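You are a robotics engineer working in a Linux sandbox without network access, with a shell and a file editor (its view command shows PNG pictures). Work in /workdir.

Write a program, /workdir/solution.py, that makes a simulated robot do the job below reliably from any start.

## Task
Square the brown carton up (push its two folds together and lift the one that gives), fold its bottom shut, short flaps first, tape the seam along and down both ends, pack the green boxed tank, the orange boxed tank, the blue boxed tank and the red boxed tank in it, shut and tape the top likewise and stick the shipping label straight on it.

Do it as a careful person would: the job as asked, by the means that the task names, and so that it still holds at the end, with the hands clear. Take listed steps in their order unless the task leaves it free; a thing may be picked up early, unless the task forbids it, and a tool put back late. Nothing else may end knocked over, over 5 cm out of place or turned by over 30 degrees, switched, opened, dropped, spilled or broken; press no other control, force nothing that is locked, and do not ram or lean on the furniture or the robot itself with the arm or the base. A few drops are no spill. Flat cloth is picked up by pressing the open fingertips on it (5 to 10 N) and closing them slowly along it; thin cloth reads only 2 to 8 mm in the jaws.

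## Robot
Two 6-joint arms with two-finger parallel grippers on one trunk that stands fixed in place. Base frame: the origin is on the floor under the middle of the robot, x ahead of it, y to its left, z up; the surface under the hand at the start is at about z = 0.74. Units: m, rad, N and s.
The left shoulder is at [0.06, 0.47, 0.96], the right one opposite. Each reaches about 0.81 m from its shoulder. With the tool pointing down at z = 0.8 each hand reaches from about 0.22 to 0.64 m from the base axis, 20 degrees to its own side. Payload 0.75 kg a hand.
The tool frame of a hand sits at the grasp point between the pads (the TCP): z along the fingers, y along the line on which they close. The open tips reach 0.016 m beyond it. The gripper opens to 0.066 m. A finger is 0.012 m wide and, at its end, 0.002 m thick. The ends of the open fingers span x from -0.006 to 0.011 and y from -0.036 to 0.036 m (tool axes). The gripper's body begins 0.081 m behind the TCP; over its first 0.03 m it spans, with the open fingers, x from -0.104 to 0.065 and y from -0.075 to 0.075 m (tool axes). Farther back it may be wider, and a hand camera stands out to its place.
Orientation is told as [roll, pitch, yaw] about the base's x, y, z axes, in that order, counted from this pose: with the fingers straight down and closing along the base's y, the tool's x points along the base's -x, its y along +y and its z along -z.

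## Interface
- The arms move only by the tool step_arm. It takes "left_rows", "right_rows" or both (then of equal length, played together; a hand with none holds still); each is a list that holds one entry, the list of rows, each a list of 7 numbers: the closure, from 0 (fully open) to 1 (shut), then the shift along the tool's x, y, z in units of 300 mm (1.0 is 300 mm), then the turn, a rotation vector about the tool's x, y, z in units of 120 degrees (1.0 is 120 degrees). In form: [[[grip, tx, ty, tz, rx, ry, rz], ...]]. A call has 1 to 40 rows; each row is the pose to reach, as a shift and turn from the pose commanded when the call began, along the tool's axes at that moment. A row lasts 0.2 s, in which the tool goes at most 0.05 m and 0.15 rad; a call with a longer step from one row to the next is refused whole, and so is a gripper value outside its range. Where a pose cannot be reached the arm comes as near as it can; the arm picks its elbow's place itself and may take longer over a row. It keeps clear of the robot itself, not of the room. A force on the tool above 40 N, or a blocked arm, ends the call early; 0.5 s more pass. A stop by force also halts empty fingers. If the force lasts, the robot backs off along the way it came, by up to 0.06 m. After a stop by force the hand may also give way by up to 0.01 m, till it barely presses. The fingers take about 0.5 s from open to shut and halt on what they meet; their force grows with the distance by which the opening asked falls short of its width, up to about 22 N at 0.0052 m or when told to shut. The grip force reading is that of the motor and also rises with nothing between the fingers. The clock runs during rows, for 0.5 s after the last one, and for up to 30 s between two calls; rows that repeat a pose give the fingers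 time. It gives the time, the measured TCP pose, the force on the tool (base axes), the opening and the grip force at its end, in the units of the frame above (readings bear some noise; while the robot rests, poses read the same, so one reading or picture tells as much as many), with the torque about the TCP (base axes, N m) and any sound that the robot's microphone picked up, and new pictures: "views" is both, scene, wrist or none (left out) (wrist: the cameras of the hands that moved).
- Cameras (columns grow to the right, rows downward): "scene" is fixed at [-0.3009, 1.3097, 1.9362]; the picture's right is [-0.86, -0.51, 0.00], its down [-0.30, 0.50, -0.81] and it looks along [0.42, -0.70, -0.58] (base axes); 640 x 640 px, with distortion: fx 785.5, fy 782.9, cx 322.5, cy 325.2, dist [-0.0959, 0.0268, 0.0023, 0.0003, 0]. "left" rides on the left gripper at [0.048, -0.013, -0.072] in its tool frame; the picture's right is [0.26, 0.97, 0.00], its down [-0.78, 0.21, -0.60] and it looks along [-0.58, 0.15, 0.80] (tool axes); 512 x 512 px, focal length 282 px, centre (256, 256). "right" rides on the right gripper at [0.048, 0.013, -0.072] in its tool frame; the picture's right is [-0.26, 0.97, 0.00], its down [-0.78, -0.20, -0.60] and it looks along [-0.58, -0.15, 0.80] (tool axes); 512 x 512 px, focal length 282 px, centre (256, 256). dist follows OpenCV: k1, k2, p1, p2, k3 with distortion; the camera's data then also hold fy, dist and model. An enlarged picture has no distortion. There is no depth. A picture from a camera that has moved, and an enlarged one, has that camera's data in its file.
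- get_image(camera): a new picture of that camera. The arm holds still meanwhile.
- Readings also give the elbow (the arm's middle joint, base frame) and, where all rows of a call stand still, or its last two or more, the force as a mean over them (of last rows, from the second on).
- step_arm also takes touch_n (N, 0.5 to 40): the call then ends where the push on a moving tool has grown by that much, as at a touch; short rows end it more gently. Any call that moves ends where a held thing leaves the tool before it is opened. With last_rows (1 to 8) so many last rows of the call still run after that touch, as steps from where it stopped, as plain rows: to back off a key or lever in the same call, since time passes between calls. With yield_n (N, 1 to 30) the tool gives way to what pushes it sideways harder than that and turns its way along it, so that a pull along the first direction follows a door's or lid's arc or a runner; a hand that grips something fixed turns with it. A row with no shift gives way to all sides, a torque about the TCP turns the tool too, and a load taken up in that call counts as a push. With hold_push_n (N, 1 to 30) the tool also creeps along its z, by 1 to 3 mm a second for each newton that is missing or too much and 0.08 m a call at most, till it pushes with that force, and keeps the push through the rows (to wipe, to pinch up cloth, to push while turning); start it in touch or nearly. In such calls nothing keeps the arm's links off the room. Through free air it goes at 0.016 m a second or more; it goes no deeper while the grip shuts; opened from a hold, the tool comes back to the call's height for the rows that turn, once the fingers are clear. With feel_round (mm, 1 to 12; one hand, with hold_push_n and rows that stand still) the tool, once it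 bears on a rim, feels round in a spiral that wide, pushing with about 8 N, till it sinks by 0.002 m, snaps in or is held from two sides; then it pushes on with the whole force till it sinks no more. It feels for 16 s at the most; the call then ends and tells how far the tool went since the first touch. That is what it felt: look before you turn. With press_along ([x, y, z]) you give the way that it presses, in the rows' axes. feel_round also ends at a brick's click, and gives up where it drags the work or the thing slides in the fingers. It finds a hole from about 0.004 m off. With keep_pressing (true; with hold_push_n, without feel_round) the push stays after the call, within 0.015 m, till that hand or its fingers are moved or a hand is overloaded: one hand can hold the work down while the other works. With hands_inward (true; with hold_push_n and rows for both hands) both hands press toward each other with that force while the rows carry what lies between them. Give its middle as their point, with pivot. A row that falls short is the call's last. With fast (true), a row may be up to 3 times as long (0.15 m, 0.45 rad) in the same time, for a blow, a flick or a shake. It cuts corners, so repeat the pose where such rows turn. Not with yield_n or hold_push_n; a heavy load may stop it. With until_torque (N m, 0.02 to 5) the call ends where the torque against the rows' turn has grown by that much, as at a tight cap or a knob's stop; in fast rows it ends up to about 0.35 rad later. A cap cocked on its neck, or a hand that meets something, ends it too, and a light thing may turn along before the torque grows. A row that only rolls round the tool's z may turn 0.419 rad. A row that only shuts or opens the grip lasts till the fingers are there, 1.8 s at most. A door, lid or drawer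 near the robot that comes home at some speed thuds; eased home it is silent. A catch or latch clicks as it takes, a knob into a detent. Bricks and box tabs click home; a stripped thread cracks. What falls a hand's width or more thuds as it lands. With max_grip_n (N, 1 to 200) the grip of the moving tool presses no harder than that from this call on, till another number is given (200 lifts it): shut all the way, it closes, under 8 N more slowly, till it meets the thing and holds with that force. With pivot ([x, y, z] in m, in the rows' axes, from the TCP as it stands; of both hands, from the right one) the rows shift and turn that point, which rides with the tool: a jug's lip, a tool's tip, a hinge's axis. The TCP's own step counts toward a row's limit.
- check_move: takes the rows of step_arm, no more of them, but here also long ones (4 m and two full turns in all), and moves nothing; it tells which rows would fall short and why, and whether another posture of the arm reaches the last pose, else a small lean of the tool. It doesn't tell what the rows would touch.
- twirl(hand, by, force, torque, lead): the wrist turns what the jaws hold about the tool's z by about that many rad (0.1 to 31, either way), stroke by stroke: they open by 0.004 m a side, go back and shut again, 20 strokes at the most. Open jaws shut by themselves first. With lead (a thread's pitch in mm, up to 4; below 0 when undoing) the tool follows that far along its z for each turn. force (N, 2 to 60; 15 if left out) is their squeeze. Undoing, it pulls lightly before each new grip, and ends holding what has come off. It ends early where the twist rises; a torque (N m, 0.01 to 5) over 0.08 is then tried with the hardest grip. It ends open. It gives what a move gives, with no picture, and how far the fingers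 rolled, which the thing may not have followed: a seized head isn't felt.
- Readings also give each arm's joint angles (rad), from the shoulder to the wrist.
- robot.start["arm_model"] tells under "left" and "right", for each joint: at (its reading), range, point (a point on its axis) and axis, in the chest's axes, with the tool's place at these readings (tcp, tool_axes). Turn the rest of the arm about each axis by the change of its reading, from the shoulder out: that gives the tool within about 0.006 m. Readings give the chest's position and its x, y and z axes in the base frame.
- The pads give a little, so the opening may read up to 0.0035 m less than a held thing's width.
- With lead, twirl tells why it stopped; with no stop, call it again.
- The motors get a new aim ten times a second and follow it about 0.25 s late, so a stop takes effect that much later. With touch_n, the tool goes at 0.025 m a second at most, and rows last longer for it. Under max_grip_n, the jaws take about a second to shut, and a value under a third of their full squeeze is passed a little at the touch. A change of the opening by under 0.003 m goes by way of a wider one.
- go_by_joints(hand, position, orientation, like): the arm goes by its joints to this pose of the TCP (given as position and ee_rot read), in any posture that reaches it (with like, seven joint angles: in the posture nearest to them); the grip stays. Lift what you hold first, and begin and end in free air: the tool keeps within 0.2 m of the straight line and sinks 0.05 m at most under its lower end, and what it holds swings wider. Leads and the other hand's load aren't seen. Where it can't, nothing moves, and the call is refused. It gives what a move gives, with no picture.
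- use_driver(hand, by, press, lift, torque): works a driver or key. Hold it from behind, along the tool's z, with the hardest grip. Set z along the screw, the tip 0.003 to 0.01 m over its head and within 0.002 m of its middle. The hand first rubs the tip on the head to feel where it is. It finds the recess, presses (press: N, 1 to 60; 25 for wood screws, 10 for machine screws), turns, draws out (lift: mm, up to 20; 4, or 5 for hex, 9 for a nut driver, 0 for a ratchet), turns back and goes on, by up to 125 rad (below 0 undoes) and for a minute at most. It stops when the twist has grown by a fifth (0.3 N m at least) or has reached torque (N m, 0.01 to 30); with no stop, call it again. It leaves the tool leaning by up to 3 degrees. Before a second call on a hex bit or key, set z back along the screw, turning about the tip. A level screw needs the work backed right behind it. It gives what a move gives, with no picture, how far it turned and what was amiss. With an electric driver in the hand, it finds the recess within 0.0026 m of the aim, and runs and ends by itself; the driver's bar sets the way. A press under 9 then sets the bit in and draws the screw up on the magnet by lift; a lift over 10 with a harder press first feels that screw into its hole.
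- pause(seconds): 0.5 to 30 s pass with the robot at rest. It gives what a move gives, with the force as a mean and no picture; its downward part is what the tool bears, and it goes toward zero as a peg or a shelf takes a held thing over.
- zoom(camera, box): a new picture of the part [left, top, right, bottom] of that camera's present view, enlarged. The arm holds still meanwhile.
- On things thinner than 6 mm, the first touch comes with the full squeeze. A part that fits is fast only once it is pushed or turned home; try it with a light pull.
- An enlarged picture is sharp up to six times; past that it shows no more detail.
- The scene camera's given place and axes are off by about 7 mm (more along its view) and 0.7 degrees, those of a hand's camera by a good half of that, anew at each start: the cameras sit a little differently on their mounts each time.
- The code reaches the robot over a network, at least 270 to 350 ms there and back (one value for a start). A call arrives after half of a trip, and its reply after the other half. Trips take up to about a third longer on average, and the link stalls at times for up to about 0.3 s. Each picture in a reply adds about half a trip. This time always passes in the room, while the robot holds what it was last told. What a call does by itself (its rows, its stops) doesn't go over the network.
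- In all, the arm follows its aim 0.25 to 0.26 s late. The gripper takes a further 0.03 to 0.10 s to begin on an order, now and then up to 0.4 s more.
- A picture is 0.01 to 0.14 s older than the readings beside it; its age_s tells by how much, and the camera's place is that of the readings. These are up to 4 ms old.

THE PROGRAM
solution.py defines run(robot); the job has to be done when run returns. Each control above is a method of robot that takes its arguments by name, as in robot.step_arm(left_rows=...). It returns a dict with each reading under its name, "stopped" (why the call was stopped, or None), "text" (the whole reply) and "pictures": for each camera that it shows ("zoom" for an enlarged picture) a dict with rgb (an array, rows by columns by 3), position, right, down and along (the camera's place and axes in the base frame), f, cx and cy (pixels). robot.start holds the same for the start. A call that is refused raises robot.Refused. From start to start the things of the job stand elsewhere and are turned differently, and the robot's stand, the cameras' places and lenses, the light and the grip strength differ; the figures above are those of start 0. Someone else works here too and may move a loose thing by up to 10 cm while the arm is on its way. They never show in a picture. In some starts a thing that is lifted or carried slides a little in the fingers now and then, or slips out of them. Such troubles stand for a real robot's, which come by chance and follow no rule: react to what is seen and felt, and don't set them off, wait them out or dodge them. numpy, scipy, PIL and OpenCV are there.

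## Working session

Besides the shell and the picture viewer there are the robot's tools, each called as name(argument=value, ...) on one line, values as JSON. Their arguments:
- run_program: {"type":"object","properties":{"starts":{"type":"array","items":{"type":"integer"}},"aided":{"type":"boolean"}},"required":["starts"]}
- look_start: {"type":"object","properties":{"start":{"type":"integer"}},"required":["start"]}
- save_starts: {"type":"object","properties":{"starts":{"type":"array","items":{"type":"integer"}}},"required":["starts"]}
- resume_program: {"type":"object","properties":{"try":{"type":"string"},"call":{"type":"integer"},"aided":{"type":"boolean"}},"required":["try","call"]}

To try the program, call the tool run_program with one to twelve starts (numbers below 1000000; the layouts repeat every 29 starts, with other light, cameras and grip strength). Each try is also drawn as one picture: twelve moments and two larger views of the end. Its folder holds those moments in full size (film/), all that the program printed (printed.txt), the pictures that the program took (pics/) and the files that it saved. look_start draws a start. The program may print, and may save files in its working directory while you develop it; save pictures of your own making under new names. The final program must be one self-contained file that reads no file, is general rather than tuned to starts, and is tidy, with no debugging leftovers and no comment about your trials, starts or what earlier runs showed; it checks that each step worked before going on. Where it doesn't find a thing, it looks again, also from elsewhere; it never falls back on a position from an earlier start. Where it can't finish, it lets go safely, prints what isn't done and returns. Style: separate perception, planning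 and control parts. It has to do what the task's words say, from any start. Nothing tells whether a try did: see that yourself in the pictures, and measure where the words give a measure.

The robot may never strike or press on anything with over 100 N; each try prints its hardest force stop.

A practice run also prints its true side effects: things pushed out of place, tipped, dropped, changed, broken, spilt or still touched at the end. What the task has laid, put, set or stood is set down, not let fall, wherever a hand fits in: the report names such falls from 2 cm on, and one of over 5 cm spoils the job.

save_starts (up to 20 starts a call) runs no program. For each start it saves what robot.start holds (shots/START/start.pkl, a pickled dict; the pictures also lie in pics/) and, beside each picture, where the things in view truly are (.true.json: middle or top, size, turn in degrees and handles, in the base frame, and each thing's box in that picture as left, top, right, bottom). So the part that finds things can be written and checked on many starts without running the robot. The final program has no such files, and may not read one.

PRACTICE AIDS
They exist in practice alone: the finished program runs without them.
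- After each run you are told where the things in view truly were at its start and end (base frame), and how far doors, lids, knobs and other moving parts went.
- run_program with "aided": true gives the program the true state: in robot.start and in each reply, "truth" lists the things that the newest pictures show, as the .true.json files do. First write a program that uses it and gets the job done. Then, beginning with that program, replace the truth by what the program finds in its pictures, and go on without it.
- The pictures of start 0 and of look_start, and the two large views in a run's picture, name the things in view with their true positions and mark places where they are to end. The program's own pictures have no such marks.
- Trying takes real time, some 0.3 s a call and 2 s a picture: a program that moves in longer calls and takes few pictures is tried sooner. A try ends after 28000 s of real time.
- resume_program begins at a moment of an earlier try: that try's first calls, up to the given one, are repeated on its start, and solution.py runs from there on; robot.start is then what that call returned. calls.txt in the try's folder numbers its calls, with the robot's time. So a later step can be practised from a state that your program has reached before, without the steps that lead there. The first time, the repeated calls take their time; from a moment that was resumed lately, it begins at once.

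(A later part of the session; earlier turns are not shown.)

```bash
cd /workdir && cat src/7_job.py
```

```text
# ======================================================================
# Control: the steps of the job
# ======================================================================

SURVEY_VIEWS = np.array([(120, 45, 0.38, -100), (-10, 40, 0.37, 0), (10, 40, 0.4, -150), (40, 40, 0.4, -130),
                         (55, 40, 0.4, 90), (100, 40, 0.36, 90)])
NO_PUSH = {hand: np.zeros(3) for hand in HANDS}
OPEN, CREASED, AJAR, SHUT = np.tile([(0, 0), (0, 75), (50, 75), (90, 90)], 2) * DEG    # the flaps of one end


class Bench:
    """The robot with what it knows of the things on the table, and its ways of looking for them."""

    def __init__(self, robot):
        self.rig = Rig(robot)
        self.edge = 0.24
        self.places = {}
        self.obstacles = {"unknown": [block((0.2, -0.6, TABLE), (0.8, 0.55, TABLE + 0.06))]}

    def note(self, name, frame, extents=None):
        self.places[name] = frame
        self.obstacles[name] = [block(*extent, frame) for extent in extents or EXTENTS[name]]

    def note_carton(self, frame, parts):
        corners = np.vstack([part for _, part in parts])
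        self.note("carton", frame, [(corners.min(axis=0), corners.max(axis=0))])

    def blocks(self, *without):
        return furniture(self.edge) + [one for name, own in self.obstacles.items() if name not in without for one in own]

    def travel(self, tools, *without, **options):
        for hand, tool in tools.items():
            self.rig.travel(hand, tool, self.blocks(*without), **options)

    def park(self, *hands):
        self.travel({hand: PARKED[hand] for hand in hands})

    def look(self, hands, target, dip, distance, aside=0, azimuth=None, spin=0):
        """Pictures of a target; each hand looks from its own side, or so many degrees aside of that."""
        there = []
        for hand in hands:
            away = np.subtract(target, SHOULDER[hand])
            wish = (np.arctan2(away[1], away[0]) / DEG + aside if azimuth is None else azimuth, dip, distance, spin)
            tool = vantage(hand, np.array(target), np.array(wish), self.blocks(), self.rig.beside(hand))
            if tool is not None:
                self.travel({hand: tool}, rest=1)
                there.append(hand)
        return [self.rig.picture(hand) for hand in there]

    def find(self, name, model, hands, dip, distance, middle=np.zeros(3), **options):
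        """Look for a thing round its last known place, from one side after another."""
        near, pictures = self.places[name], []
        for aside, further in ((0, 0), (30, 0.06), (-30, 0.06), (0, 0.14)):
            pictures = pictures[-2:] + self.look(hands, apply(near, middle), dip, distance + further, aside)
            seen = locate(model, near, pictures, radius=0.13 + further, **options)
            if seen.good:
                return seen
        raise Trouble(f"the {name} {'tank ' * (name in TANK_PAINTS)}isn't to be seen")

    def find_lying_carton(self, angle):
        seen = self.find("carton", lying_parts, HANDS, 45, 0.4, np.array([0, -0.08, 0.02]), form=[angle * DEG], unsure=[0.2])
        self.note_carton(seen.frame, lying_parts(seen.form))
        return seen.frame, seen.form[0] / DEG

    def find_carton(self, upper, lower, hands=HANDS):
        """The standing carton, whose flaps are about as given."""
        loose = 0.15 * (upper < 1.5)
        seen = self.find("carton", carton_parts, hands, 38, 0.42, form=np.r_[0, upper, lower], unsure=np.r_[0.1, loose, 0.03 * (lower < 1.5)])
        self.note_carton(seen.frame, carton_parts(seen.form))
        return seen

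    def survey(self):
        """Calibrate the arms on the flat carton and find all things."""
        rig, middle, pictures = self.rig, np.array([0.44, -0.04, TABLE]), []
        areas = {"left": pose((0.46, 0.3, TABLE + TANK[2] / 2)), "right": pose((0.53, -0.4, TABLE + GUN_HEIGHT))}
        wide = {}
        self.park("right")
        for hand, side in SIDE.items():
            own = [picture for azimuth, dip, distance, spin in SURVEY_VIEWS
                   for picture in self.look([hand], middle, dip, distance, azimuth=-side * azimuth, spin=-side * spin)]
            rig[hand].gain = colour_gain([picture.raw for picture in own])
            wide[hand] = [picture for aside in (-25, 25) for picture in self.look([hand], areas[hand][:3, 3], 55, 0.38, aside)]
            pictures += own
            self.park(hand)
        calibrate(rig.arms, pictures, {}, [40])
        things = {"carton": (flat_parts(()), next(search(flat_parts(()), pose(middle + 0.08 * EY), 0.15, 0.5, pictures)))}
        things = {"carton": (flat_parts(()), calibrate(rig.arms, pictures, things, [40, 18])[0]["carton"])}
        wanted = [(paint, tank_parts(paint), "left", areas["left"], {"swing": 1.47}) for paint in TANK_PAINTS]
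        wanted += [("gun", gun_parts, "right", areas["right"], {}),
                   ("label", label_parts, "right", pose((0.6, -0.48, TABLE + LABEL_HEIGHT)), {"context": feeder_parts})]
        for picture in wide["left"] + wide["right"]:
            picture.develop()
        for name, model, hand, near, options in wanted:
            self.places[name], seen = near, locate(model, near, wide[hand], radius=0.2, **options)
            seen = seen if seen.good else self.find(name, model, [hand], 55, 0.36, **options)
            things[name] = model(())[::2], seen.frame
        frames, agreeing = calibrate(rig.arms, pictures + wide["left"] + wide["right"], things, [10, 6])
        if min(agreeing.values()) < 7:
            raise Trouble("the arms can't be calibrated on what the cameras show")
        self.edge, self.obstacles = table_edge(pictures), {}
        self.note_carton(frames.pop("carton"), flat_parts(()))
        for name, frame in frames.items():
            self.note(name, frame)


def slide_flat_carton(bench):
    """Drag the flat carton to where there is room at both of its folds."""
    rig, start = bench.rig, bench.places["carton"]
    end = roomy_place(start, bench.edge, bench.blocks("carton")[1:])
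    if np.all(np.less(apart(start, end), (0.008, 0.04))):
        return
    ys, tops = (0.07, -0.2), np.array([0.007, 0.009])
    bench.travel(on_flat(start, ys, tops + 0.03))
    rig.move(on_flat(start, ys, tops), speed=0.03)
    rig.push({hand: -5 * EZ for hand in HANDS})
    rig.move(paths([on_flat(blend(start, end, share), ys, tops) for share in (0.5, 1)]), speed=0.04, spin=0.2)
    rig.move(on_flat(end, ys, tops + 0.04), speed=0.06, push=NO_PUSH)
    bench.note_carton(end, flat_parts(()))


def lift_fold(bench, frame, force):
    """Push the two folds together till one gives, raise that one and let it sink to where it stays."""
    rig, along, ys = bench.rig, frame[:3, 1], AT_FOLDS
    bench.travel(on_flat(frame, (0.1, -0.27), (0.05, 0.05)))
    rig.move(paths([on_flat(frame, y, (z, z)) for y, z in (((0.1, -0.27), 0.016), (ys, 0.014), (ys, 0.004))]), speed=0.05)
    rig.settle(*HANDS)
    met = rig.feel(HANDS, -EZ, 0.014)
    heights = np.array([apply(inverse(frame), met[hand])[2] - 0.0012 if hand in met else 0 for hand in HANDS])
    rig.move(on_flat(frame, ys, heights + (0.0005, 0.0025)))
    rig.move(on_flat(frame, (0.135, -0.276), heights + (0.0005, 0.0025)), speed=0.03)
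    rig.push(inward(along, 8), rest=0)
    rig.move(on_flat(frame, (0.135, -0.276), heights + (0.0005, 0.02)), speed=0.03)
    rig.squeeze(force)
    rig.squeeze(7)
    rig.move(paths([lifting_fold(frame, heights, angle) for angle in (11, 15, 20, 25)]), speed=0.06, push=inward(along, 9))
    frames = [shifted(frame, -0.004 * k * along) for k in range(1, 6)]
    rig.move(paths([lifting_fold(frame, heights, angle) for frame, angle in zip(frames, range(35, 76, 10))]), speed=0.06, push=inward(along, 2))
    frame = frames[-1]
    rig.move(paths([lifting_fold(frame, heights, angle, 0.004) for angle in range(67, 26, -10)]
                   + [lifting_fold(frame, heights, 27, 0.025)]), speed=0.08, push=NO_PUSH)
    rig.shift({"left": 0.06 * EZ + 0.005 * along, "right": 0.04 * EZ})
    bench.note_carton(frame, lying_parts([22 * DEG]))


def stand_up(bench, frame, angle):
    """Take the opened carton by its folds, stand it on its top flaps and bend it past square so that it stays square."""
    rig, along = bench.rig, frame[:3, 1]
    loose = lying_cradles(frame, angle + 3, (0.006, 0.02))
    bench.travel({hand: shifted(tool, 0.045 * EZ) for hand, tool in loose.items()})
    rig.move({hand: shifted(tool, 0.01 * EZ) for hand, tool in loose.items()})
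    rig.move(loose, speed=0.02)
    rig.move(lying_cradles(frame, angle + 10), speed=0.04, push=inward(along, 4))
    for opened, dip, *gaps in ((50, 50, 0.066, 0.06), (68, 25, 0.05, 0.04), (76, 15, 0.04, 0.04), (84, 15, 0.052, 0.052), (92, 15, 0.066, 0.066)):
        rig.move(rocked_cradles(frame, opened, dip, gaps), speed=0.08, spin=0.5, opening=dict(zip(HANDS, gaps)), push=inward(along, 3))
    start, place = frame @ pose((0, -0.08, 0)), (np.clip(bench.edge + 0.12, 0.39, 0.45), -0.05)
    end = pose((*place, TABLE), start[:3, :3])
    rolling = ((94, 5, 0.2), (98, 30, 0.22), (104, 60, 0.22), (109, 85, 0.175), (111, 90, 0.15), (113, 90, 0.131))
    rig.move(paths([rolled_cradles(shifted(blend(start, end, roll / 90), height * EZ), opened, roll) for opened, roll, height in rolling]),
             speed=0.1, spin=0.6, push=inward(along, 4))
    middle = spot((*place, 92), TABLE + 0.13)
    rig.move(paths([rolled_cradles(blend(shifted(end, 0.131 * EZ), middle, share), 113 + 17 * share, 90) for share in (0.5, 1)]),
             speed=0.05, push=inward(middle[:3, 1], 4))
    rig.move(paths([rolled_cradles(spot((*place, azimuth), TABLE + 0.13), opened, 90, back)
                    for opened, azimuth, back in ((115, 98, 0), (100, 102, 0), (90, 102, 0), (90, 102, 0.045))]), speed=0.04, push=NO_PUSH)
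    bench.note_carton(spot((*place, 70), TABLE + LONG_HINGE + FLAP), carton_parts(np.zeros(9)))


def shift_carton(bench, seen, place, force):
    """Slide the standing carton to a place between the fingertips."""
    rig, start, end = bench.rig, seen.frame, spot(place, seen.frame[2, 3])
    holds = plan_shift(start, end, bench.blocks("carton"))

    def go(share, push, speed=0.08, **where):
        frame = blend(start, end, share)
        rig.move({hand: on_wall(frame, hold, **where) for hand, hold in holds.items()}, speed=speed, spin=0.4,
                 push=inward(frame[:3, :3] @ heading(holds["left"][0] * DEG), push))

    rig.set_jaws(left=FULL_OPENING, right=FULL_OPENING)
    bench.travel({hand: on_wall(start, hold, 0.02) for hand, hold in holds.items()})
    go(0, 0, 0.04)
    go(0, force)
    for share in np.linspace(0, 1, 2 + int(apart(start, end)[1] / 0.3))[1:]:
        go(share, force, rise=0.002)
    go(1, force, rise=-0.002)
    go(1, 0, 0.05, out=0.02)
    bench.note_carton(end, carton_parts(seen.form))


def bring_carton(bench, place, upper, lower, force=6):
    """Have the carton stand at a place; returns its sighting there."""
    for _ in range(4):
        seen = bench.find_carton(upper, lower)
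        if np.all(np.less(apart(seen.frame, spot(place, seen.frame[2, 3])), (0.012, 5 * DEG))):
            return seen
        shift_carton(bench, seen, place, force)
    raise Trouble("the carton doesn't stay where it is put")


def square_up(bench):
    slide_flat_carton(bench)
    frame, angle = bench.find_lying_carton(2)
    for force in (26, 28, 30):
        if angle < 13:
            lift_fold(bench, frame, force)
            frame, angle = bench.find_lying_carton(20)
    if angle < 13:
        raise Trouble("neither fold gives")
    stand_up(bench, frame, angle)
    if abs(bench.find_carton(OPEN, OPEN).form[0]) > 12 * DEG:
        raise Trouble("the carton doesn't stay square")


def crease_short_flaps(bench):
    """Bend the upper short flaps in past level, so that they stay nearly flat."""
    rig, rim = bench.rig, shifted(bench.places["carton"], SHORT_HINGE * EZ)
    rig.set_jaws(left=FULL_OPENING, right=0 if faces_away(rim) else FULL_OPENING)
    bench.travel(on_short_flaps(rim, 0, 0.028))
    rig.move(paths([on_short_flaps(rim, *step) for step in ((0, 0.008), (20, 0.002), (45, 0))]), speed=0.05)
    rig.move(paths([on_short_flaps(rim, angle) for angle in (65, 85, 105, 126)]), speed=0.05, push={hand: -4 * EZ for hand in HANDS})
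    rig.wait(7)
    rig.move(paths([on_short_flaps(rim, *step) for step in ((100, 0), (70, 0), (60, 0.01), (60, 0.07))]), speed=0.08, push=NO_PUSH)
    rig.set_jaws(right=FULL_OPENING)


def fold_long_flaps(bench):
    """Fold the upper long flaps over the short ones, which the right hand holds down till the first one covers them."""
    rig, rim = bench.rig, shifted(bench.places["carton"], SHORT_HINGE * EZ)
    rig.set_jaws(left=0)
    bench.travel({"right": over_seam(rim, 0, 0.11), "left": by_long_flap("left", rim, 0.13, 0.1, 10)})
    rig.move({"right": over_seam(rim, 0, 0.01)}, speed=0.08)
    rig.move({"right": over_seam(rim, -0.003, -0.034)}, speed=0.03, push={"right": -3 * EZ})
    rig.move({"left": [by_long_flap("left", rim, 0.072, 0.092, 6)] + [on_long_edge("left", rim, angle) for angle in (3, 16)]}, speed=0.04)
    rig.move({"left": [on_long_edge("left", rim, angle) for angle in (31, 43)]}, speed=0.04, push={"left": -4 * EZ})
    rig.move({"right": [over_seam(rim, *step) for step in ((-0.008, -0.015), (-0.015, 0.01), (-0.025, 0.06, 75), (-0.04, 0.12, 70))]},
             speed=0.06, push={"right": 0 * EZ})
    rig.move({"left": [on_long_edge("left", rim, angle) for angle in (50, 60, 75, 90)]}, speed=0.05, opening={"right": 0})
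    bench.travel({"right": by_long_flap("right", rim, 0.11, 0.1, 10)})
    rig.move({"left": [on_long_edge("left", rim, angle) for angle in (75, 60, 45)]
              + [on_long_edge("left", rim, 45, 0.01), on_long_face(rim, 45, 0.02)]}, speed=0.08, push={"left": 0 * EZ})
    rig.move({"left": [on_long_face(rim, angle) for angle in (45, 60, 75, 91)]}, speed=0.06, push={"left": -4 * EZ})
    rig.push({"left": -10 * EZ})
    rig.move({"right": [by_long_flap("right", rim, 0.072, 0.092, 6)] + [on_long_edge("right", rim, angle) for angle in (3, 16)]}, speed=0.04)
    rig.move({"right": [on_long_edge("right", rim, angle) for angle in (31, 43, 50, 60, 75, 90)]}, speed=0.045, push={"right": -4 * EZ})
    rig.wait(6)
    heights = [rig[hand].tip[2] - rim[2, 3] for hand in HANDS]
    rig.move({"right": [on_long_edge("right", rim, angle) for angle in (75, 60, 45)] + [on_long_edge("right", rim, 45, 0.04)]},
             speed=0.08, push={"right": 0 * EZ})
    rig.move({"left": [on_long_face(rim, angle) for angle in (75, 60, 45)] + [on_long_face(rim, 45, 0.03)]}, speed=0.08, push={"left": 0 * EZ})
    rig.set_jaws(left=FULL_OPENING, right=FULL_OPENING)
    if max(heights) > 0.025:
        raise Trouble("the flaps don't go down")


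def take_gun(bench):
    """Grip the tape gun by its handle and raise it; returns the grip and the hand's way back."""
    rig = bench.rig
    rig.set_jaws(right=0.055)
    lying = bench.find("gun", gun_parts, ["right"], 62, 0.24).frame
    bench.note("gun", lying)
    grip, descent, raising = plan_gun_grasp(lying)
    bench.travel({"right": descent[0]})
    rig.picture("right")
    rig.move({"right": descent[1]}, speed=0.06)
    rig.settle("right")
    rig.set_jaws(right=0)
    rig.picture("right")
    rig["right"].carry(grip, GUN_SPHERES, GUN_MASS, GUN_CENTRE)
    way = [frame @ grip for frame in raising]
    rig.move({"right": way}, speed=0.1, spin=0.5)
    del bench.obstacles["gun"]
    rig.picture("right")
    return grip, (descent + way)[::-1]


def put_gun_back(bench, way):
    rig = bench.rig
    bench.travel({"right": way[0]})
    rig.move({"right": way[:-1]}, speed=0.08, spin=0.5)
    rig["right"].carry()
    rig.move({"right": way[-2]})
    rig.set_jaws(right=0.045)
    rig.move({"right": way[-1]})
    bench.note("gun", bench.places["gun"])
    rig.set_jaws(right=FULL_OPENING)


def run_tape(bench, top, grip):
    """Roll tape up the far end, along the seam and down the near end, and cut it."""
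    rig, ahead = bench.rig, top[:3, 1]

    def roll(steps, push=None):
        rig.move({"right": [gun_on(top, *step) @ grip for step in steps]}, speed=0.04, push=None if push is None else {"right": push})

    def surface(way, step, lag):
        rig.settle("right")
        met = rig.feel(["right"], way, 0.025, step, lag, apply(inverse(grip), ROLLER))
        if not met:
            raise Trouble("the roller doesn't meet the carton")
        return apply(inverse(top), met["right"])

    bench.travel({"right": gun_on(top, -0.18, -0.05, 138) @ grip, "left": holding_down(top, -0.003, 0.075, 0.07)})
    rig.move({"left": holding_down(top, -0.003, 0.075, 0.025)}, speed=0.05)
    rig.move({"left": holding_down(top, 0, 0.075, 0)}, speed=0.03, opening={"left": 0.04}, push={"left": -14 * EZ})
    roll([(-0.146, -0.052, 138)])
    far = surface(ahead, 0.003, 0.004)[1]
    roll([(far, -0.052, 138)], 5 * ahead)
    for z in (-0.03, -0.015, 0):
        roll([(far, z, 138)])
    roll([(far, 0.015, 135), (-0.13, 0.022, 120)], 2 * ahead)
    roll([(-0.117, 0.017, 100)], 0 * EZ)
    level = surface(-EZ, 0.0015, 0.002)[2]
    for y, handle in ((-0.11, 95), (-0.08, 90), (-0.05, 90), (-0.02, 90)):
        roll([(y, level, handle)], -7 * EZ)
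    rig.move({"left": holding_down(top, 0, 0.075, 0.04)}, speed=0.05, push={"left": 0 * EZ}, opening={"left": FULL_OPENING})
    bench.travel({"left": holding_down(top, 0.062, 0.025, 0.025, 50, -160)}, "carton")
    rig.move({"left": holding_down(top, 0.062, 0.025, 0, 50, -160)}, speed=0.03, push={"left": -12 * EZ})
    for y, handle in ((0.02, 85), (0.06, 80), (0.1, 65), (0.122, 52)):
        roll([(y, level, handle)])
    roll([(0.137, level, 42), (0.147, -0.006, 28)], 0 * EZ)
    near = surface(-ahead, 0.003, 0.004)[1]
    for z in (-0.008, -0.02, -0.035, -0.052):
        roll([(near, z, 28)], -5 * ahead)
    roll([(0.14, -0.055, 45), (0.142, -0.055, 60), (0.15, -0.055, 80)], 0 * EZ)
    roll([(0.2, -0.055, 60), (0.24, -0.055, 60)])
    rig.shift({"left": 0.05 * EZ}, push={"left": 0 * EZ})


def tape_seam(bench, lower, force):
    seen = bring_carton(bench, WORK_SPOT, AJAR, lower, force)
    top = shifted(seen.frame, OUTSIDE[2] * EZ)
    grip, way_back = take_gun(bench)
    run_tape(bench, top, grip)
    bench.note_carton(seen.frame, carton_parts(np.r_[0, SHUT, lower]))
    bench.park("left")
    put_gun_back(bench, way_back)


def shut_bottom(bench):
    crease_short_flaps(bench)
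    bring_carton(bench, WORK_SPOT, CREASED, OPEN)
    fold_long_flaps(bench)


def tape_bottom(bench):
    tape_seam(bench, OPEN, 6)


def turn_over(bench):
    """Lift the carton between the fingertips and turn it end over end onto its taped bottom."""
    rig, start = bench.rig, bring_carton(bench, TURN_SPOT, SHUT, OPEN).frame
    end, dips = spot(PACK_SPOT, TABLE + OUTSIDE[2]), np.array([42, 50])

    def holds(frame, rise, tilt, roll=0, out=0.0):
        spin = about(apply(frame, rise * EZ), frame[:3, 0] * roll * DEG)
        return {hand: spin @ frame @ tip_at((side * (OUTSIDE[0] + out + 0.005 * sin(abs(dip))), 0, rise), pointing(90 + 90 * side, dip, 180))
                for (hand, side), dip in zip(SIDE.items(), tilt * dips * cos(roll))}

    rig.set_jaws(left=FULL_OPENING, right=0.012)
    bench.travel(holds(start, -0.011, 1, out=0.02))
    rig.move(holds(start, -0.011, 1), speed=0.04, push=inward(start[:3, 0], 3))
    rig.push(inward(start[:3, 0], 8))
    rig.move(paths([holds(start, rise, tilt) for rise, tilt in ((0.02, 1), (0.06, 0.6), (0.1, 0.2))]), speed=0.06, spin=0.3)
    rig.move(paths([holds(start, 0.1, 0.2, roll) for roll in range(10, 181, 10)]), speed=0.06, spin=0.5)
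    high = shifted(start, 0.089 * EZ)
    rig.move(paths([holds(blend(high, end, share), 0.011, min(1, 0.2 + share), 180) for share in np.linspace(0.1, 1, 10)]),
             speed=0.06, spin=0.3)
    rig.move(holds(end, 0.009, 1, 180, 0.02), speed=0.05, push=NO_PUSH)
    bench.note_carton(end, carton_parts(np.r_[0, OPEN, SHUT]))
    rig.set_jaws(right=FULL_OPENING)
    bring_carton(bench, PACK_SPOT, OPEN, SHUT)


def take_tank(bench, paint):
    """Take a tank with the left hand and lift it; returns the grip."""
    rig = bench.rig
    rig.set_jaws(left=FULL_OPENING)
    for _ in range(6):
        tool, grip = plan_tank_grasp(bench.places[paint], bench.blocks(paint)[1:])
        bench.travel({"left": shifted(tool, 0.07 * EZ)}, rest=1)
        seen = locate(tank_parts(paint), bench.places[paint], [rig.picture("left")], swing=1.47)
        seen = seen if seen.good else bench.find(paint, tank_parts(paint), ["left"], 52, 0.28, swing=1.47)
        motion = seen.frame @ inverse(bench.places[paint])
        moved = np.any(np.greater(apart(seen.frame, bench.places[paint]), (0.012, 0.1)))
        bench.note(paint, seen.frame)
        if moved:
            continue
        tool = motion @ tool
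        rig.move({"left": shifted(tool, 0.025 * EZ)}, speed=0.08)
        rig.settle("left")
        rig.move({"left": tool}, speed=0.04)
        rig.set_jaws(left=0)
        rig["left"].carry(grip, TANK_SPHERES, 0.1)
        rig.shift({"left": 0.06 * EZ}, speed=0.08)
        if rig["left"].width > 0.035:
            del bench.obstacles[paint]
            return grip
        rig["left"].carry()
        rig.set_jaws(left=FULL_OPENING)
    raise Trouble(f"the {paint} tank can't be taken")


def pack(bench):
    """Stand the tanks side by side across the carton, the outer ones pushed to its ends."""
    rig, carton = bench.rig, bench.places["carton"]
    bench.park("right")
    order = sorted(TANK_PAINTS, key=lambda paint: bench.places[paint][1, 3])
    for paint, y, outer in zip(TANK_PAINTS, (-0.043, 0.043, -0.034, 0.031), (True, True, False, False)):
        grip = take_tank(bench, paint)
        tool = tank_in(carton, y, 0.001) @ grip
        bench.travel({"left": about(apply(tool, TIP) + 0.21 * EZ, carton[:3, 1] * 12 * DEG) @ shifted(tool, 0.21 * EZ)})
        rig.picture("left")
        rig.move({"left": [shifted(tool, 0.11 * EZ), shifted(tool, 0.05 * EZ)]}, speed=0.08)
        rig.settle("left")
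        rig.move({"left": tool}, speed=0.04)
        rig["left"].carry()
        rig.set_jaws(left=0.058)
        rig.shift({"left": 0.03 * EZ}, speed=0.06)
        if outer:
            side = np.sign(y)
            rig.move({"left": [tank_in(carton, side * place, height) @ tank_grip()
                               for place, height in ((-0.035, 0.03), (-0.035, 0), (0.03, 0), (0.022, 0.01))]},
                     speed=0.06, opening={"left": FULL_OPENING})
        rig.move({"left": [tank_in(carton, 0, 0.11) @ tank_grip(), tank_in(carton, 0, 0.19) @ tank_grip(40)]}, speed=0.12)
        rig.picture("left")


def shut_top(bench):
    bring_carton(bench, WORK_SPOT, OPEN, SHUT, 8)
    crease_short_flaps(bench)
    bring_carton(bench, WORK_SPOT, CREASED, SHUT, 8)
    fold_long_flaps(bench)


def tape_top(bench):
    tape_seam(bench, SHUT, 8)


def stick_label(bench):
    rig = bench.rig
    top = shifted(bring_carton(bench, WORK_SPOT, SHUT, SHUT, 8).frame, OUTSIDE[2] * EZ)
    label = bench.find("label", label_parts, ["right"], 60, 0.18, context=feeder_parts).frame
    bench.note("label", label)
    place = label_place(top)
    swing, pitch = plan_pinch(label, place, bench.blocks("label", "carton"))
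    rig.set_jaws(right=0.016)
    bench.travel({"right": pinch(label, -0.075, 0, pitch, swing)})
    rig.settle("right")
    rig.picture("right")
    rig.move({"right": pinch(label, -0.045, 0, pitch, swing)}, speed=0.03)
    rig.settle("right")
    rig.set_jaws(right=0)
    rig.move({"right": [pinch(label, x, z, pitch, swing) for x, z in ((-0.05, 0.02), (-0.06, 0.06), (-0.07, 0.14))]}, speed=0.05)
    rig["right"].carry(pinch(np.eye(4), -0.045, 0, 0, swing), LABEL_SPHERES)
    bench.travel({"right": pinch(place, -0.03, 0.09, 15, swing)})
    rig.picture("right")
    rig.picture("left")
    rig.settle("right")
    rig.move({"right": [pinch(place, *step, swing) for step in ((-0.032, 0.05, 15), (-0.044, 0.025, 20), (-0.048, 0.007, 28))]}, speed=0.03)
    rig["right"].carry()

    def press(y):
        rig.move({"left": [holding_down(top, -0.0415, y, z) for z in (0.012, 0)]}, speed=0.04)
        rig.push({"left": -8 * EZ})

    rig.set_jaws(left=0.04)
    bench.travel({"left": holding_down(top, -0.0415, 0.04, 0.03)})
    for y in (0.045, 0.015, -0.01, -0.03, -0.048):
        press(y)
        if y == 0.015:
            rig.set_jaws(right=0.006)
            rig.move({"right": pinch(place, -0.08, 0.009, 28, swing)}, speed=0.02)
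            rig.move({"right": pinch(place, -0.14, 0.06, 28, swing)})
        rig.shift({"left": 0.015 * EZ}, push={"left": 0 * EZ})
    rig.shift({"left": 0.04 * EZ})
    rig.set_jaws(left=FULL_OPENING, right=FULL_OPENING)
    bench.find_carton(SHUT, SHUT)


STEPS = (("finding the things", Bench.survey), ("squaring the carton up", square_up), ("folding the bottom shut", shut_bottom),
         ("taping the bottom", tape_bottom), ("turning the carton over", turn_over), ("packing the tanks", pack),
         ("folding the top shut", shut_top), ("taping the top", tape_top), ("sticking the label on", stick_label))


def run(robot):
    bench = Bench(robot)
    for done, (_, step) in enumerate(STEPS):
        try:
            step(bench)
        except (Trouble, robot.Refused) as trouble:
            print(f"Stopped: {trouble}. Not done: {', '.join(name for name, _ in STEPS[done:])}.")
            break
```

```bash
cd /workdir && cat src/3_perception.py; cat mk.py loc.py ed.py; cat sim/fake.py
```

```text
# ======================================================================
# Perception: pictures and the fitting of shapes
# ======================================================================

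CARD_COLOUR = np.array([160, 132, 95])
PAINTS = {  # hue and its spread (degrees), range of saturation, range of brightness
    "card": (34, 13, (0.29, 2), (30, 999)),
    "lit card": (34, 13, (0.29, 2), (112, 999)),
    "tape": (32, 11, (0.58, 2), (30, 999)),
    "plastic": (2, 13, (0.4, 2), (45, 999)),
    "white": (0, 999, (-1, 0.17), (140, 999)),
    "feeder": (0, 999, (-1, 0.3), (20, 125)),
    "dark": (0, 999, (-1, 2), (-99, 88)),
}
TANK_TOPS = {  # hue, its spread and the least chroma of each tank's lit face
    "green": (102, 30, 17), "orange": (29, 10, 84), "blue": (218, 14, 35), "red": (5, 13, 55)}


def within(value, low, high, softness):
    return np.clip(np.minimum(value - low, high - value) / softness + 0.5, 0, 1)


def sample(image, pixels):
    """Values of an image at an array of pixels; 0 outside it."""
    grid = np.asarray(pixels, np.float32).reshape(len(pixels), -1, 2)
    return cv2.remap(image, grid, None, cv2.INTER_LINEAR).reshape(pixels.shape[:-1] + image.shape[2:])


def colour_gain(images):
    """Factors for red, green and blue that undo a camera's cast, from pictures that show much card."""
    pixels = np.vstack([cv2.resize(image, (128, 128), interpolation=cv2.INTER_AREA) for image in images]).astype(np.float32)
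    hue, saturation, value = cv2.split(cv2.cvtColor(pixels, cv2.COLOR_RGB2HSV))
    card = (np.abs(hue - 34) < 16) & (saturation > 0.22) & (value > 60)
    card = cv2.erode(card.astype(np.uint8), np.ones((7, 7))) > 0
    return CARD_COLOUR / np.median(pixels[card], axis=0) if card.sum() > 300 else np.ones(3)


class Picture:
    """A hand camera's picture; `beside` are the spheres of the other arm, which may be in the way."""

    def __init__(self, data, arm, beside):
        self.arm, self.reading, self.width, self.beside = arm, arm.reading, arm.width, beside
        self.raw, self.focal, self.centre = data["rgb"], data["f"], np.array([data["cx"], data["cy"]]) - 0.5
        self.develop()

    def develop(self):
        """Work the picture up with the arm's present calibration."""
        tool = forward(self.arm.hand, self.reading + self.arm.zero)
        self.camera = tool @ self.arm.mount
        self.rgb = cv2.GaussianBlur((self.raw * self.arm.gain).astype(np.float32), (0, 0), 0.7)
        self.hsv, self.masks = cv2.split(cv2.cvtColor(self.rgb, cv2.COLOR_RGB2HSV)), {}
        robot = np.zeros(self.raw.shape[:2], np.uint8)
        for _, corners in finger_parts(self.width, 0.075):
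            cv2.fillConvexPoly(robot, cv2.convexHull(self.project(apply(tool, corners)).astype(np.int32)), 1)
        centres, radii = self.beside
        for pixel, depth, radius in zip(self.project(centres), self.depth(centres), radii):
            if depth > radius:
                cv2.circle(robot, pixel.astype(int).tolist(), int(1.3 * self.focal * radius / depth), 1, -1)
        grey = (self.hsv[2] < 115) & (self.hsv[1] * self.hsv[2] < 14)
        hidden = cv2.dilate(robot, np.ones((17, 17))) & grey
        self.clear = 1 - cv2.dilate(hidden, np.ones((5, 5))).astype(np.float32)

    def depth(self, points):
        return (points - self.camera[:3, 3]) @ self.camera[:3, 2]

    def project(self, points):
        local = (points - self.camera[:3, 3]) @ self.camera[:3, :3]
        return self.centre + self.focal * local[..., :2] / np.maximum(local[..., 2:], 0.005)

    def paint(self, name):
        """For each pixel, how surely it has this paint."""
        if name in TANK_TOPS and name not in self.masks:
            self.masks[name] = self.lit_faces(*TANK_TOPS[name])
        if name not in self.masks:
            hue, spread, saturation, value = PAINTS[name]
            self.masks[name] = (within(wrap(self.hsv[0] - hue, 360), -spread, spread, 5)
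                                * within(self.hsv[1], *saturation, 0.08) * within(self.hsv[2], *value, 20))
        return self.masks[name]

    def lit_faces(self, hue, spread, least):
        """The most colourful faces of a hue, with their print filled in."""
        chroma = self.hsv[1] * self.hsv[2] * (np.abs(wrap(self.hsv[0] - hue, 360)) < spread)
        lit = chroma > np.maximum(least, 0.68 * cv2.dilate(cv2.blur(chroma, (3, 3)), np.ones((91, 91))))
        lit = cv2.morphologyEx(cv2.medianBlur(lit.astype(np.uint8), 3), cv2.MORPH_CLOSE, np.ones((7, 7)))
        for contour in cv2.findContours(lit, cv2.RETR_EXTERNAL, cv2.CHAIN_APPROX_SIMPLE)[0]:
            cv2.fillConvexPoly(lit, cv2.convexHull(contour), 1)
        return lit.astype(np.float32)

    def edges(self, paint, pixels, normals, reach):
        """Along each outward normal: how far off the paint ends, whether it does, and whether the view is clear."""
        steps = np.arange(-reach - 3, reach + 3.1, 0.5)
        grid = pixels[:, None] + steps[:, None] * normals[:, None]
        colour, inside, clear = (sample(image, grid) for image in (self.rgb, self.paint(paint), self.clear))
        if paint == "dark":
            clear[:] = 1
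        ends = np.clip(inside[:, :-12] - inside[:, 12:], 0, 1) * clear[:, :-12] * clear[:, 12:]
        slope = np.linalg.norm(colour[:, 7:-5] - colour[:, 5:-7], axis=2)
        peak = np.zeros(slope.shape, bool)
        peak[:, 1:-1] = (slope[:, 1:-1] > slope[:, :-2]) & (slope[:, 1:-1] >= slope[:, 2:])
        merit = (peak & (ends > 0.5) & (slope > 3)) * slope ** 0.3 * (1 - 0.4 * np.abs(steps[6:-6]) / reach)
        best, rows = np.clip(merit.argmax(axis=1), 1, None), np.arange(len(pixels))
        before, top, after = (slope[rows, best + k] for k in (-1, 0, 1))
        offsets = steps[6 + best] + 0.25 * (after - before) / np.maximum(2 * top - before - after, 1e-3)
        return offsets, merit.max(axis=1) > 0, clear[:, len(steps) // 2 - 6:len(steps) // 2 + 7].min(axis=1) > 0.9


def outline(parts, picture):
    """Spots on the outline of placed parts: their paints, their shares of all corners, their outward normals."""
    corners = np.vstack([part for _, part in parts])
    pixels, depths = picture.project(corners), picture.depth(corners)
    spots, hulls, first = [], [], 0
    for paint, part in parts:
        ring = first + cv2.convexHull(pixels[first:first + len(part)].astype(np.float32), returnPoints=False)[:, 0]
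        first += len(part)
        sides = pixels[np.roll(ring, -1)] - pixels[ring]
        lengths = np.linalg.norm(sides, axis=1) + 1e-9
        normals = sides[:, ::-1] * (1, -1) / lengths[:, None]
        hulls.append((paint, normals, (normals * pixels[ring]).sum(axis=1)))
        for a, b, length, normal in zip(ring, np.roll(ring, -1), lengths, normals):
            count = min(int(length / 5 + 0.3), 80) * (min(depths[a], depths[b]) > 0.01)
            for share in (np.arange(count) + 0.5) / max(count, 1):
                spots.append((paint, a, b, share * depths[a] / (share * depths[a] + (1 - share) * depths[b]), normal))
    if not spots:
        return np.zeros(0, str), np.zeros((0, len(corners))), np.zeros((0, 2))
    paints, a, b, share, normals = map(np.array, zip(*spots))
    shares = np.eye(len(corners))[a] * (1 - share[:, None]) + np.eye(len(corners))[b] * share[:, None]
    places, keep = picture.project(shares @ corners), np.ones(len(spots), bool)
    for paint, outward, limits in hulls:
        for step in (0.3, 2, 5):
            keep &= (paints != paint) | (((places + step * normals) @ outward.T - limits).max(axis=1) > 0)
    return paints[keep], shares[keep], normals[keep]


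class Sighting:
    """Where a thing was seen and in what form; `support` is the share of its visible outline that was found."""

    def __init__(self, frame, form, support, count, information):
        self.frame, self.form, self.support, self.count, self.information = frame, form, support, count, information
        self.good = support > 0.55 and count > 30


def fit(model, frame, form, spread, pictures, reaches=(14, 9, 5, 3, 2)):
    """Move and form a model till its outline lies on the edges of its paints.

    spread: how unsure the guess is, for shifts and turns in its own frame and then for its form.
    """
    free = np.flatnonzero(spread)
    scale = np.diag(np.asarray(spread, float))[free]

    def state(x):
        change = x @ scale
        return frame @ pose(change[:3], turn(change[3:6])), form + change[6:]

    def placed(x):
        where, shape = state(x)
        return [(paint, apply(where, corners)) for paint, corners in model(shape)]

    x, prior = np.zeros(len(free)), np.eye(len(free))
    for reach in reaches:
        parts = placed(x)
        corners = np.array([np.vstack([part for _, part in placed(x + 1e-3 * nudge)]) for nudge in np.vstack([0 * x, prior])])
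        slopes, offsets, visible = np.zeros((0, len(x))), np.zeros(0), 0
        for picture in pictures:
            paints, shares, normals = outline(parts, picture)
            pixels = picture.project(shares @ corners)
            moves = 1e3 * ((pixels[1:] - pixels[0]) * normals).sum(axis=2).T
            for paint in np.unique(paints):
                own = paints == paint
                offset, found, clear = picture.edges(paint, pixels[0, own], normals[own], reach)
                slopes, offsets = np.vstack([slopes, moves[own][found]]), np.r_[offsets, offset[found]]
                visible += (found | clear).sum()
        step = 0 * x
        for width in reach * np.array([2, 1, 0.5, 0.3, 0.3]):
            weights = 1 / (1 + ((offsets - slopes @ step) / width) ** 2) / (0.5 + reach / 4) ** 2
            information = slopes.T * weights @ slopes
            step = np.linalg.solve(information + prior, slopes.T @ (weights * offsets) - x)
        x = x + step
    count = int((np.abs(offsets - slopes @ step) < 1.8).sum())
    back = np.linalg.pinv(scale)
    return Sighting(*state(x), count / max(visible, 1), count, back @ information @ back.T)


def probes(parts, paint):
    """Points on the parts of a paint, and a ring of points round their top."""
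    own = [corners[::1 + 2 * (len(corners) // 24)] for name, corners in parts if name == paint]
    inside = [part.mean(axis=0) + share * (part - part.mean(axis=0)) for part in own for share in (0.45, 0.85)]
    low, high = np.vstack(own).min(axis=0), np.vstack(own).max(axis=0)
    ring = [(low + share * (high - low)) * along + beyond * (1 - along - EZ) + high * EZ
            for share in (0.1, 0.5, 0.9) for along in (EX, EY) for beyond in (low - 0.01, high + 0.01)]
    return np.unique(np.vstack(inside).round(3), axis=0)[::1 + len(own) // 4], np.array(ring)


def search(parts, near, radius, swing, pictures):
    """Level frames, shifted and turned from `near` by so much at most, in which the parts best cover their paints."""
    steps, yaws = np.arange(-radius, radius + 1e-6, 0.01), yaw_of(near) + np.linspace(-swing, swing, 15)
    places = near[:3, 3] + np.array(np.meshgrid(steps, steps, [0])).reshape(3, -1).T
    merits = np.zeros((len(yaws), len(places)))
    for paint in {name for name, _ in parts}:
        for picture in pictures:
            mask = cv2.blur(cv2.morphologyEx(picture.paint(paint), cv2.MORPH_CLOSE, np.ones((7, 7))), (7, 7))
            evidence = (mask - 0.4) * picture.clear
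            for points, weight in zip(probes(parts, paint), (1, -0.6)):
                for merit, yaw in zip(merits, yaws):
                    merit += weight * sample(evidence, picture.project(places[:, None] + points @ turn(yaw * EZ).T)).mean(axis=1)
    while merits.max() > -np.inf:
        turned, placed = np.unravel_index(merits.argmax(), merits.shape)
        yield pose(places[placed], turn(yaws[turned] * EZ))
        merits[max(turned - 1, 0):turned + 2, np.linalg.norm(places - places[placed], axis=1) < 0.025] = -np.inf


def locate(model, near, pictures, form=(), unsure=(), radius=0.13, swing=0.6, context=None):
    """The best sighting of a level thing round where it is expected; `context` is a fuller model to search with."""
    form, spread = np.array(form, float), np.r_[0.01, 0.01, 0, 0, 0, 0.1, unsure]
    best = fit(model, near, form, spread, pictures)
    starts = search((context or model)(form), near, radius, swing, pictures)
    for _ in range(8):
        if best.support > 0.75 and best.good:
            break
        best = max(best, fit(model, next(starts), form, spread, pictures), key=lambda seen: seen.count * seen.support)
    return best


def table_edge(pictures):
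    """How far ahead of the robot the table begins."""
    xs = np.arange(0.2, 0.45, 0.005)
    points = np.stack(np.meshgrid(xs, np.linspace(-0.4, 0.3, 30), [TABLE], indexing="ij"), axis=-1)[:, :, 0]
    balance = sum(sample(np.sign(picture.hsv[2] - 110) * picture.clear * (1 - picture.paint("card")), picture.project(points)).sum(axis=1)
                  for picture in pictures)
    return xs[np.cumsum(balance).argmin()]


# ======================================================================
# Perception: calibration of the arms and their cameras
# ======================================================================

def whitener(information, noise):
    """The matrix that scales the error of a sighting, to which so much noise is added, to unit size."""
    covariance = np.linalg.inv(information + 1e-2 * np.eye(6)) + np.diag(np.repeat(noise, 3) ** 2)
    return np.linalg.inv(np.linalg.cholesky(covariance))


def seen_from_camera(parts, pictures, spread, reaches):
    """Fit placed parts as a rigid whole; the sighting's frame is their motion in the camera's axes."""
    camera = pictures[0].camera
    local = [(paint, apply(inverse(camera), corners)) for paint, corners in parts]
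    seen = fit(lambda form: local, camera, np.zeros(0), np.repeat(spread, 3), pictures, reaches)
    seen.frame = inverse(camera) @ seen.frame
    return seen


def calibrate(arms, pictures, things, rounds):
    """Find the joints' zeros and the cameras' mounts from pictures of the fingers and of things on the table.

    things: (parts, guessed frame) by name. Returns the things' frames, and how many sightings agree for each arm.
    """
    spread = np.r_[np.tile(np.repeat([0.015, 0.035, 0.004, 0.005], 3), 2), np.tile([0.05, 0.05, 0.001, 0.2], len(things))]
    x = np.r_[np.ravel([[arms[hand].zero, offset_of(inverse(CAMERA_MOUNT[hand]) @ arms[hand].mount)] for hand in HANDS]),
              np.zeros(4 * len(things))] / spread

    def unpack(x):
        x = x * spread
        own = {hand: (part[:6], CAMERA_MOUNT[hand] @ pose(part[6:9], turn(part[9:])))
               for hand, part in zip(HANDS, x[:24].reshape(2, 12))}
        return own, {name: frame @ pose(part[:3], turn(part[3] * EZ))
                     for (name, (_, frame)), part in zip(things.items(), x[24:].reshape(-1, 4))}

    def errors(x, notes):
        own, frames = unpack(x)
        tools = {picture: forward(picture.arm.hand, picture.reading + own[picture.arm.hand][0]) for picture in pictures}
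        out = []
        for picture, name, guess, seen, scale in notes:
            camera = tools[picture] @ own[picture.arm.hand][1]
            out.append(scale @ (offset_of(inverse(camera) @ frames.get(name, tools[picture]) @ guess) - seen))
        return np.reshape(out, (-1, 6))

    for widest in rounds:
        notes, frames, reaches = [], unpack(x)[1], [reach for reach in (40, 28, 18, 10, 6, 3, 2) if reach <= widest]
        for picture in pictures:
            targets = [(name, parts, frames[name], (widest * 4e-4, widest * 1e-3), 10) for name, (parts, _) in things.items()]
            targets.append((None, finger_parts(picture.width, 0.04), picture.camera @ inverse(picture.arm.mount), (0.005, 0.006), 100))
            for name, parts, frame, unsure, overlap in targets:
                seen = seen_from_camera([(paint, apply(frame, corners)) for paint, corners in parts], [picture], unsure, reaches)
                if seen.support > 0.7 and seen.count > 25:
                    notes.append((picture, name, inverse(frame) @ picture.camera, offset_of(seen.frame),
                                  whitener(seen.information / overlap, (0.0007, 0.002))))
        x = least_squares(lambda x: np.r_[errors(x, notes).ravel(), x], x, loss="soft_l1", f_scale=2, max_nfev=10).x
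        own, frames = unpack(x)
        for hand, arm in arms.items():
            arm.recalibrate(*own[hand])
        for picture in pictures:
            picture.develop()
    agreeing = [note[0].arm.hand for note, error in zip(notes, errors(x, notes)) if note[1] and np.linalg.norm(error) < 4]
    return frames, {hand: agreeing.count(hand) for hand in HANDS}
#!/usr/bin/env python3
"""mk.py final | mk.py LAST [from=RUN:STEP] [shots=regex] [out=file] [extra=file]"""
import sys,glob,pickle,os
os.chdir('/workdir'); kw=dict(a.split('=',1) for a in sys.argv[2:]); F=sorted(glob.glob('src/*.py')); T=[open(f).read() for f in F]; s=''.join(T)
if sys.argv[1]!='final':
    R=None
    if 'from' in kw:
        run,step=kw['from'].split(':'); f=open(glob.glob(f'{run}/marks.pkl' if '/' in run else f'runs/{run}*/marks.pkl')[0],'rb')
        while (m:=pickle.load(f))['step']!=int(step): pass
        if 'at' in kw: m.update(n=int(kw['at']),mid=True)
        R=pickle.dumps(m); print('resume at call',m['n'])
    s+=open('exp/harness.py').read()+f"JOBLINE={''.join(T[:-1]).count(chr(10))}; ENDLINE={s.count(chr(10))}; LAST={sys.argv[1]}; SHOTS={kw.get('shots','')!r}; RESUME={R!r}\n"+(open(kw['extra']).read() if 'extra' in kw else '')
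open(kw.get('out','solution.py'),'w').write(s)
#!/usr/bin/env python3
"""loc.py [layout] [key=value..]: run /tmp/s.py on the local replica (folder /tmp/L<layout>); t=1,2,3 draws those times; v=az,el,span"""
import sys,os,time,traceback,pickle; sys.path.insert(0,'/workdir/sim')
os.environ['OMP_NUM_THREADS']=os.environ['OPENBLAS_NUM_THREADS']='1'
import replica,numpy as np
kw=dict(a.split('=') for a in sys.argv[1:] if '=' in a); pos=[a for a in sys.argv[1:] if '=' not in a]
times=kw.pop('t',None); views=kw.pop('v','20,35,0.8'); cols=int(kw.pop('cols',4)); px=int(kw.pop('n',330)); quiet=kw.pop('q',None); src=kw.pop('src','/tmp/s.py'); at=eval(kw.pop('c','(.42,0,.86)'))
d=f'/tmp/L{pos[0]}'+kw.pop('d',''); os.makedirs(d,exist_ok=True); os.chdir(d)
r=replica.Robot(int(pos[0]),**{k:eval(v) for k,v in kw.items()}); t0=time.time()
if 'show' in pos: r.frames=pickle.load(open('frames.pkl','rb'))
else:
    S={'LOCAL':True,'SIM':r}; exec(compile(open(src).read(),src,'exec'),S); exec(compile(open('/workdir/sim/fake.py').read(),'fake','exec'),S)
    if S['RESUME']: r.restore(pickle.loads(S['RESUME'])['sim'])
    try: S['run'](r)
    except Exception: traceback.print_exc(limit=-3)
    print(*[l.strip() for l in open('log.txt')][-int(quiet or 200):],sep=' | ')
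    print('TIGHT',*[f'{a}{b}.{c}={v:.0f}' for (a,b,c),v in S['TIGHT'].items()]); r.report(); print(f'sim {r.d.time:.0f}s wall {time.time()-t0:.0f}s'); pickle.dump(r.frames,open('frames.pkl','wb'))
if times:
    T=np.linspace(*eval(times.replace(':',','))) if ':' in times else eval('['+times+']')
    r.film(T,cols,px,views=[dict(zip(('az','el','span'),eval(v)),at=at) for v in views.split('/')])
"""tiny edit helper: from ed import *; sub(file_no, old, new); func(file_no, name, new_source)"""
import glob,re
def path(n): return glob.glob(f'/workdir/src/{n}_*.py')[0] if isinstance(n,int) else '/workdir/'+n
def sub(n,old,new,count=1):
    s=open(path(n)).read(); assert s.count(old)>=1 and (count==0 or s.count(old)==count),(old,s.count(old)); open(path(n),'w').write(s.replace(old,new))
def func(n,name,new):
    s=open(path(n)).read(); m=re.search(r'^( *)def '+name+r'\(.*?(?=\n+(?!\1 )(?: *)\S|\Z)',s,re.S|re.M); assert m,name
    rest=s[m.end():]; open(path(n),'w').write(s[:m.start()]+new.strip('\n')+(rest or '\n') if new.strip() else s[:m.start()]+rest.lstrip('\n'))
# perception replaced by the replica's state (executed in the solution's namespace)
_rng=np.random.default_rng(SIM.seed)
def _level(p,yaw,z,n=1): return pose((*(np.array(p[:2])+n*_rng.normal(0,.0012,2)),z),turn(EZ*(yaw+n*_rng.normal(0,.006))))
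def locate(model,near,pictures,form=(),**k):
    T={t['id']:t for t in SIM.truth()}; form=np.array(form,float)
    if model is lying_parts:
        P=T['carton']['pose']; F=_level(P[:3,3],yaw_of(P)+np.pi/2,TABLE); form=np.array([T['left']['now']*DEG])
    elif model is carton_parts:
        A=SIM.body('front'); mid=(np.array(T['left']['centre'])+T['right']['centre'])/2
        if abs(A[2,2])<.95: return Sighting(near,form,0,0,None)
        yaw=yaw_of(near)+wrap(yaw_of(A)-np.pi/2-yaw_of(near),np.pi); F=_level(mid,yaw,near[2,3]); form[0]=wrap(yaw_of(SIM.body('left'))-yaw,np.pi)
        for n in SIM.flaps:
            p=apply(inverse(F),T[n]['pivot']); form[(1 if p[2]>0 else 5)+int(round(np.arctan2(p[1],p[0])/np.pi*2))%4]=T[n]['now']*DEG
    elif model is gun_parts: P=T['gun']['pose']; F=_level(P[:3,3],yaw_of(P),TABLE+GUN_HEIGHT)
    elif model is label_parts: P=T['label']['pose']; F=_level(P[:3,3],yaw_of(P)+np.pi/2,TABLE+LABEL_HEIGHT)
    else: P=T[model(())[0][0]]['pose']; F=_level(P[:3,3],yaw_of(near)+wrap(yaw_of(P)-yaw_of(near),np.pi),TABLE+TANK[2]/2)
    if model in(lying_parts,carton_parts): log('seen',f'{SIM.d.time:.0f}s',mm(F[:2,3]),round(yaw_of(F)/DEG+90*(model is carton_parts)),(form/DEG).round().astype(int))
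    return Sighting(F,form,1,100,None)
def _survey(b):
    for h in HANDS: b.rig[h].recalibrate(SIM.err[h],CAMERA_MOUNT[h])
    b.park('right','left'); b.edge=.245+SIM.L['room'][0]; b.obstacles={}
    b.note_carton(locate(lying_parts,np.eye(4),[]).frame,flat_parts(()))
    for n,m in [(p,tank_parts(p)) for p in TANK_PAINTS]+[('gun',gun_parts),('label',label_parts)]: b.note(n,locate(m,np.eye(4),[]).frame)
STEPS=((STEPS[0][0],_survey),)+STEPS[1:]
Rig.picture=lambda s,h:None
_run_tape=run_tape
def run_tape(*a,**k): r=_run_tape(*a,**k); SIM.tape(); return r
_log=log
def log(*a): _log(*a,*[f'{SIM.d.time:.0f}s']*(a[0] in('STEP','FAIL')))


Rig.squeeze=lambda s,f:None
_lift=lift_fold
def lift_fold(b,frame,force):
    G=[g for g in range(SIM.m.ngeom) if SIM.m.geom(g).name.startswith('carton')]; a=SIM.m.jnt_qposadr[SIM.m.body('front').jntadr[0]]; q=SIM.d.qpos[a:a+7].copy(); SIM.d.qpos[a]+=5; keep=SIM.d.qpos[a+7:a+18].copy()
    _lift(b,frame,force); SIM.d.qpos[a:a+18]=np.r_[q,keep]; SIM.d.qpos[a:a+3]-=.016*frame[:3,1]; SIM.d.qvel=0; th=22*DEG
    for n in('w0','w1','w2'): SIM.d.joint(n).qpos=th
    SIM.m.qpos_spring[SIM.creases[0]]=th+(.085*np.cos(th)-.05)/SIM.P['kwall']; SIM.wait(.5)

TIGHT={}
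_rows=Arm.rows_for
def rows_for(s,tools,push):
    R=_rows(s,tools,push); w=caller().split(':')[-1]
    for q,_,_ in R:
        room=np.minimum(q-JOINT_LOW,JOINT_HIGH-q)/DEG
        for k,v,lim in [('s',abs(q[4])/DEG,12),('far',room[2] if q[2]<1 else 99,20)]+[(f'q{j+1}',room[j],8) for j in(0,1,3,4,5)]:
            if v<lim: TIGHT[w,s.hand[0],k]=min(v,TIGHT.get((w,s.hand[0],k),99))
    return R
Arm.rows_for=rows_for
```

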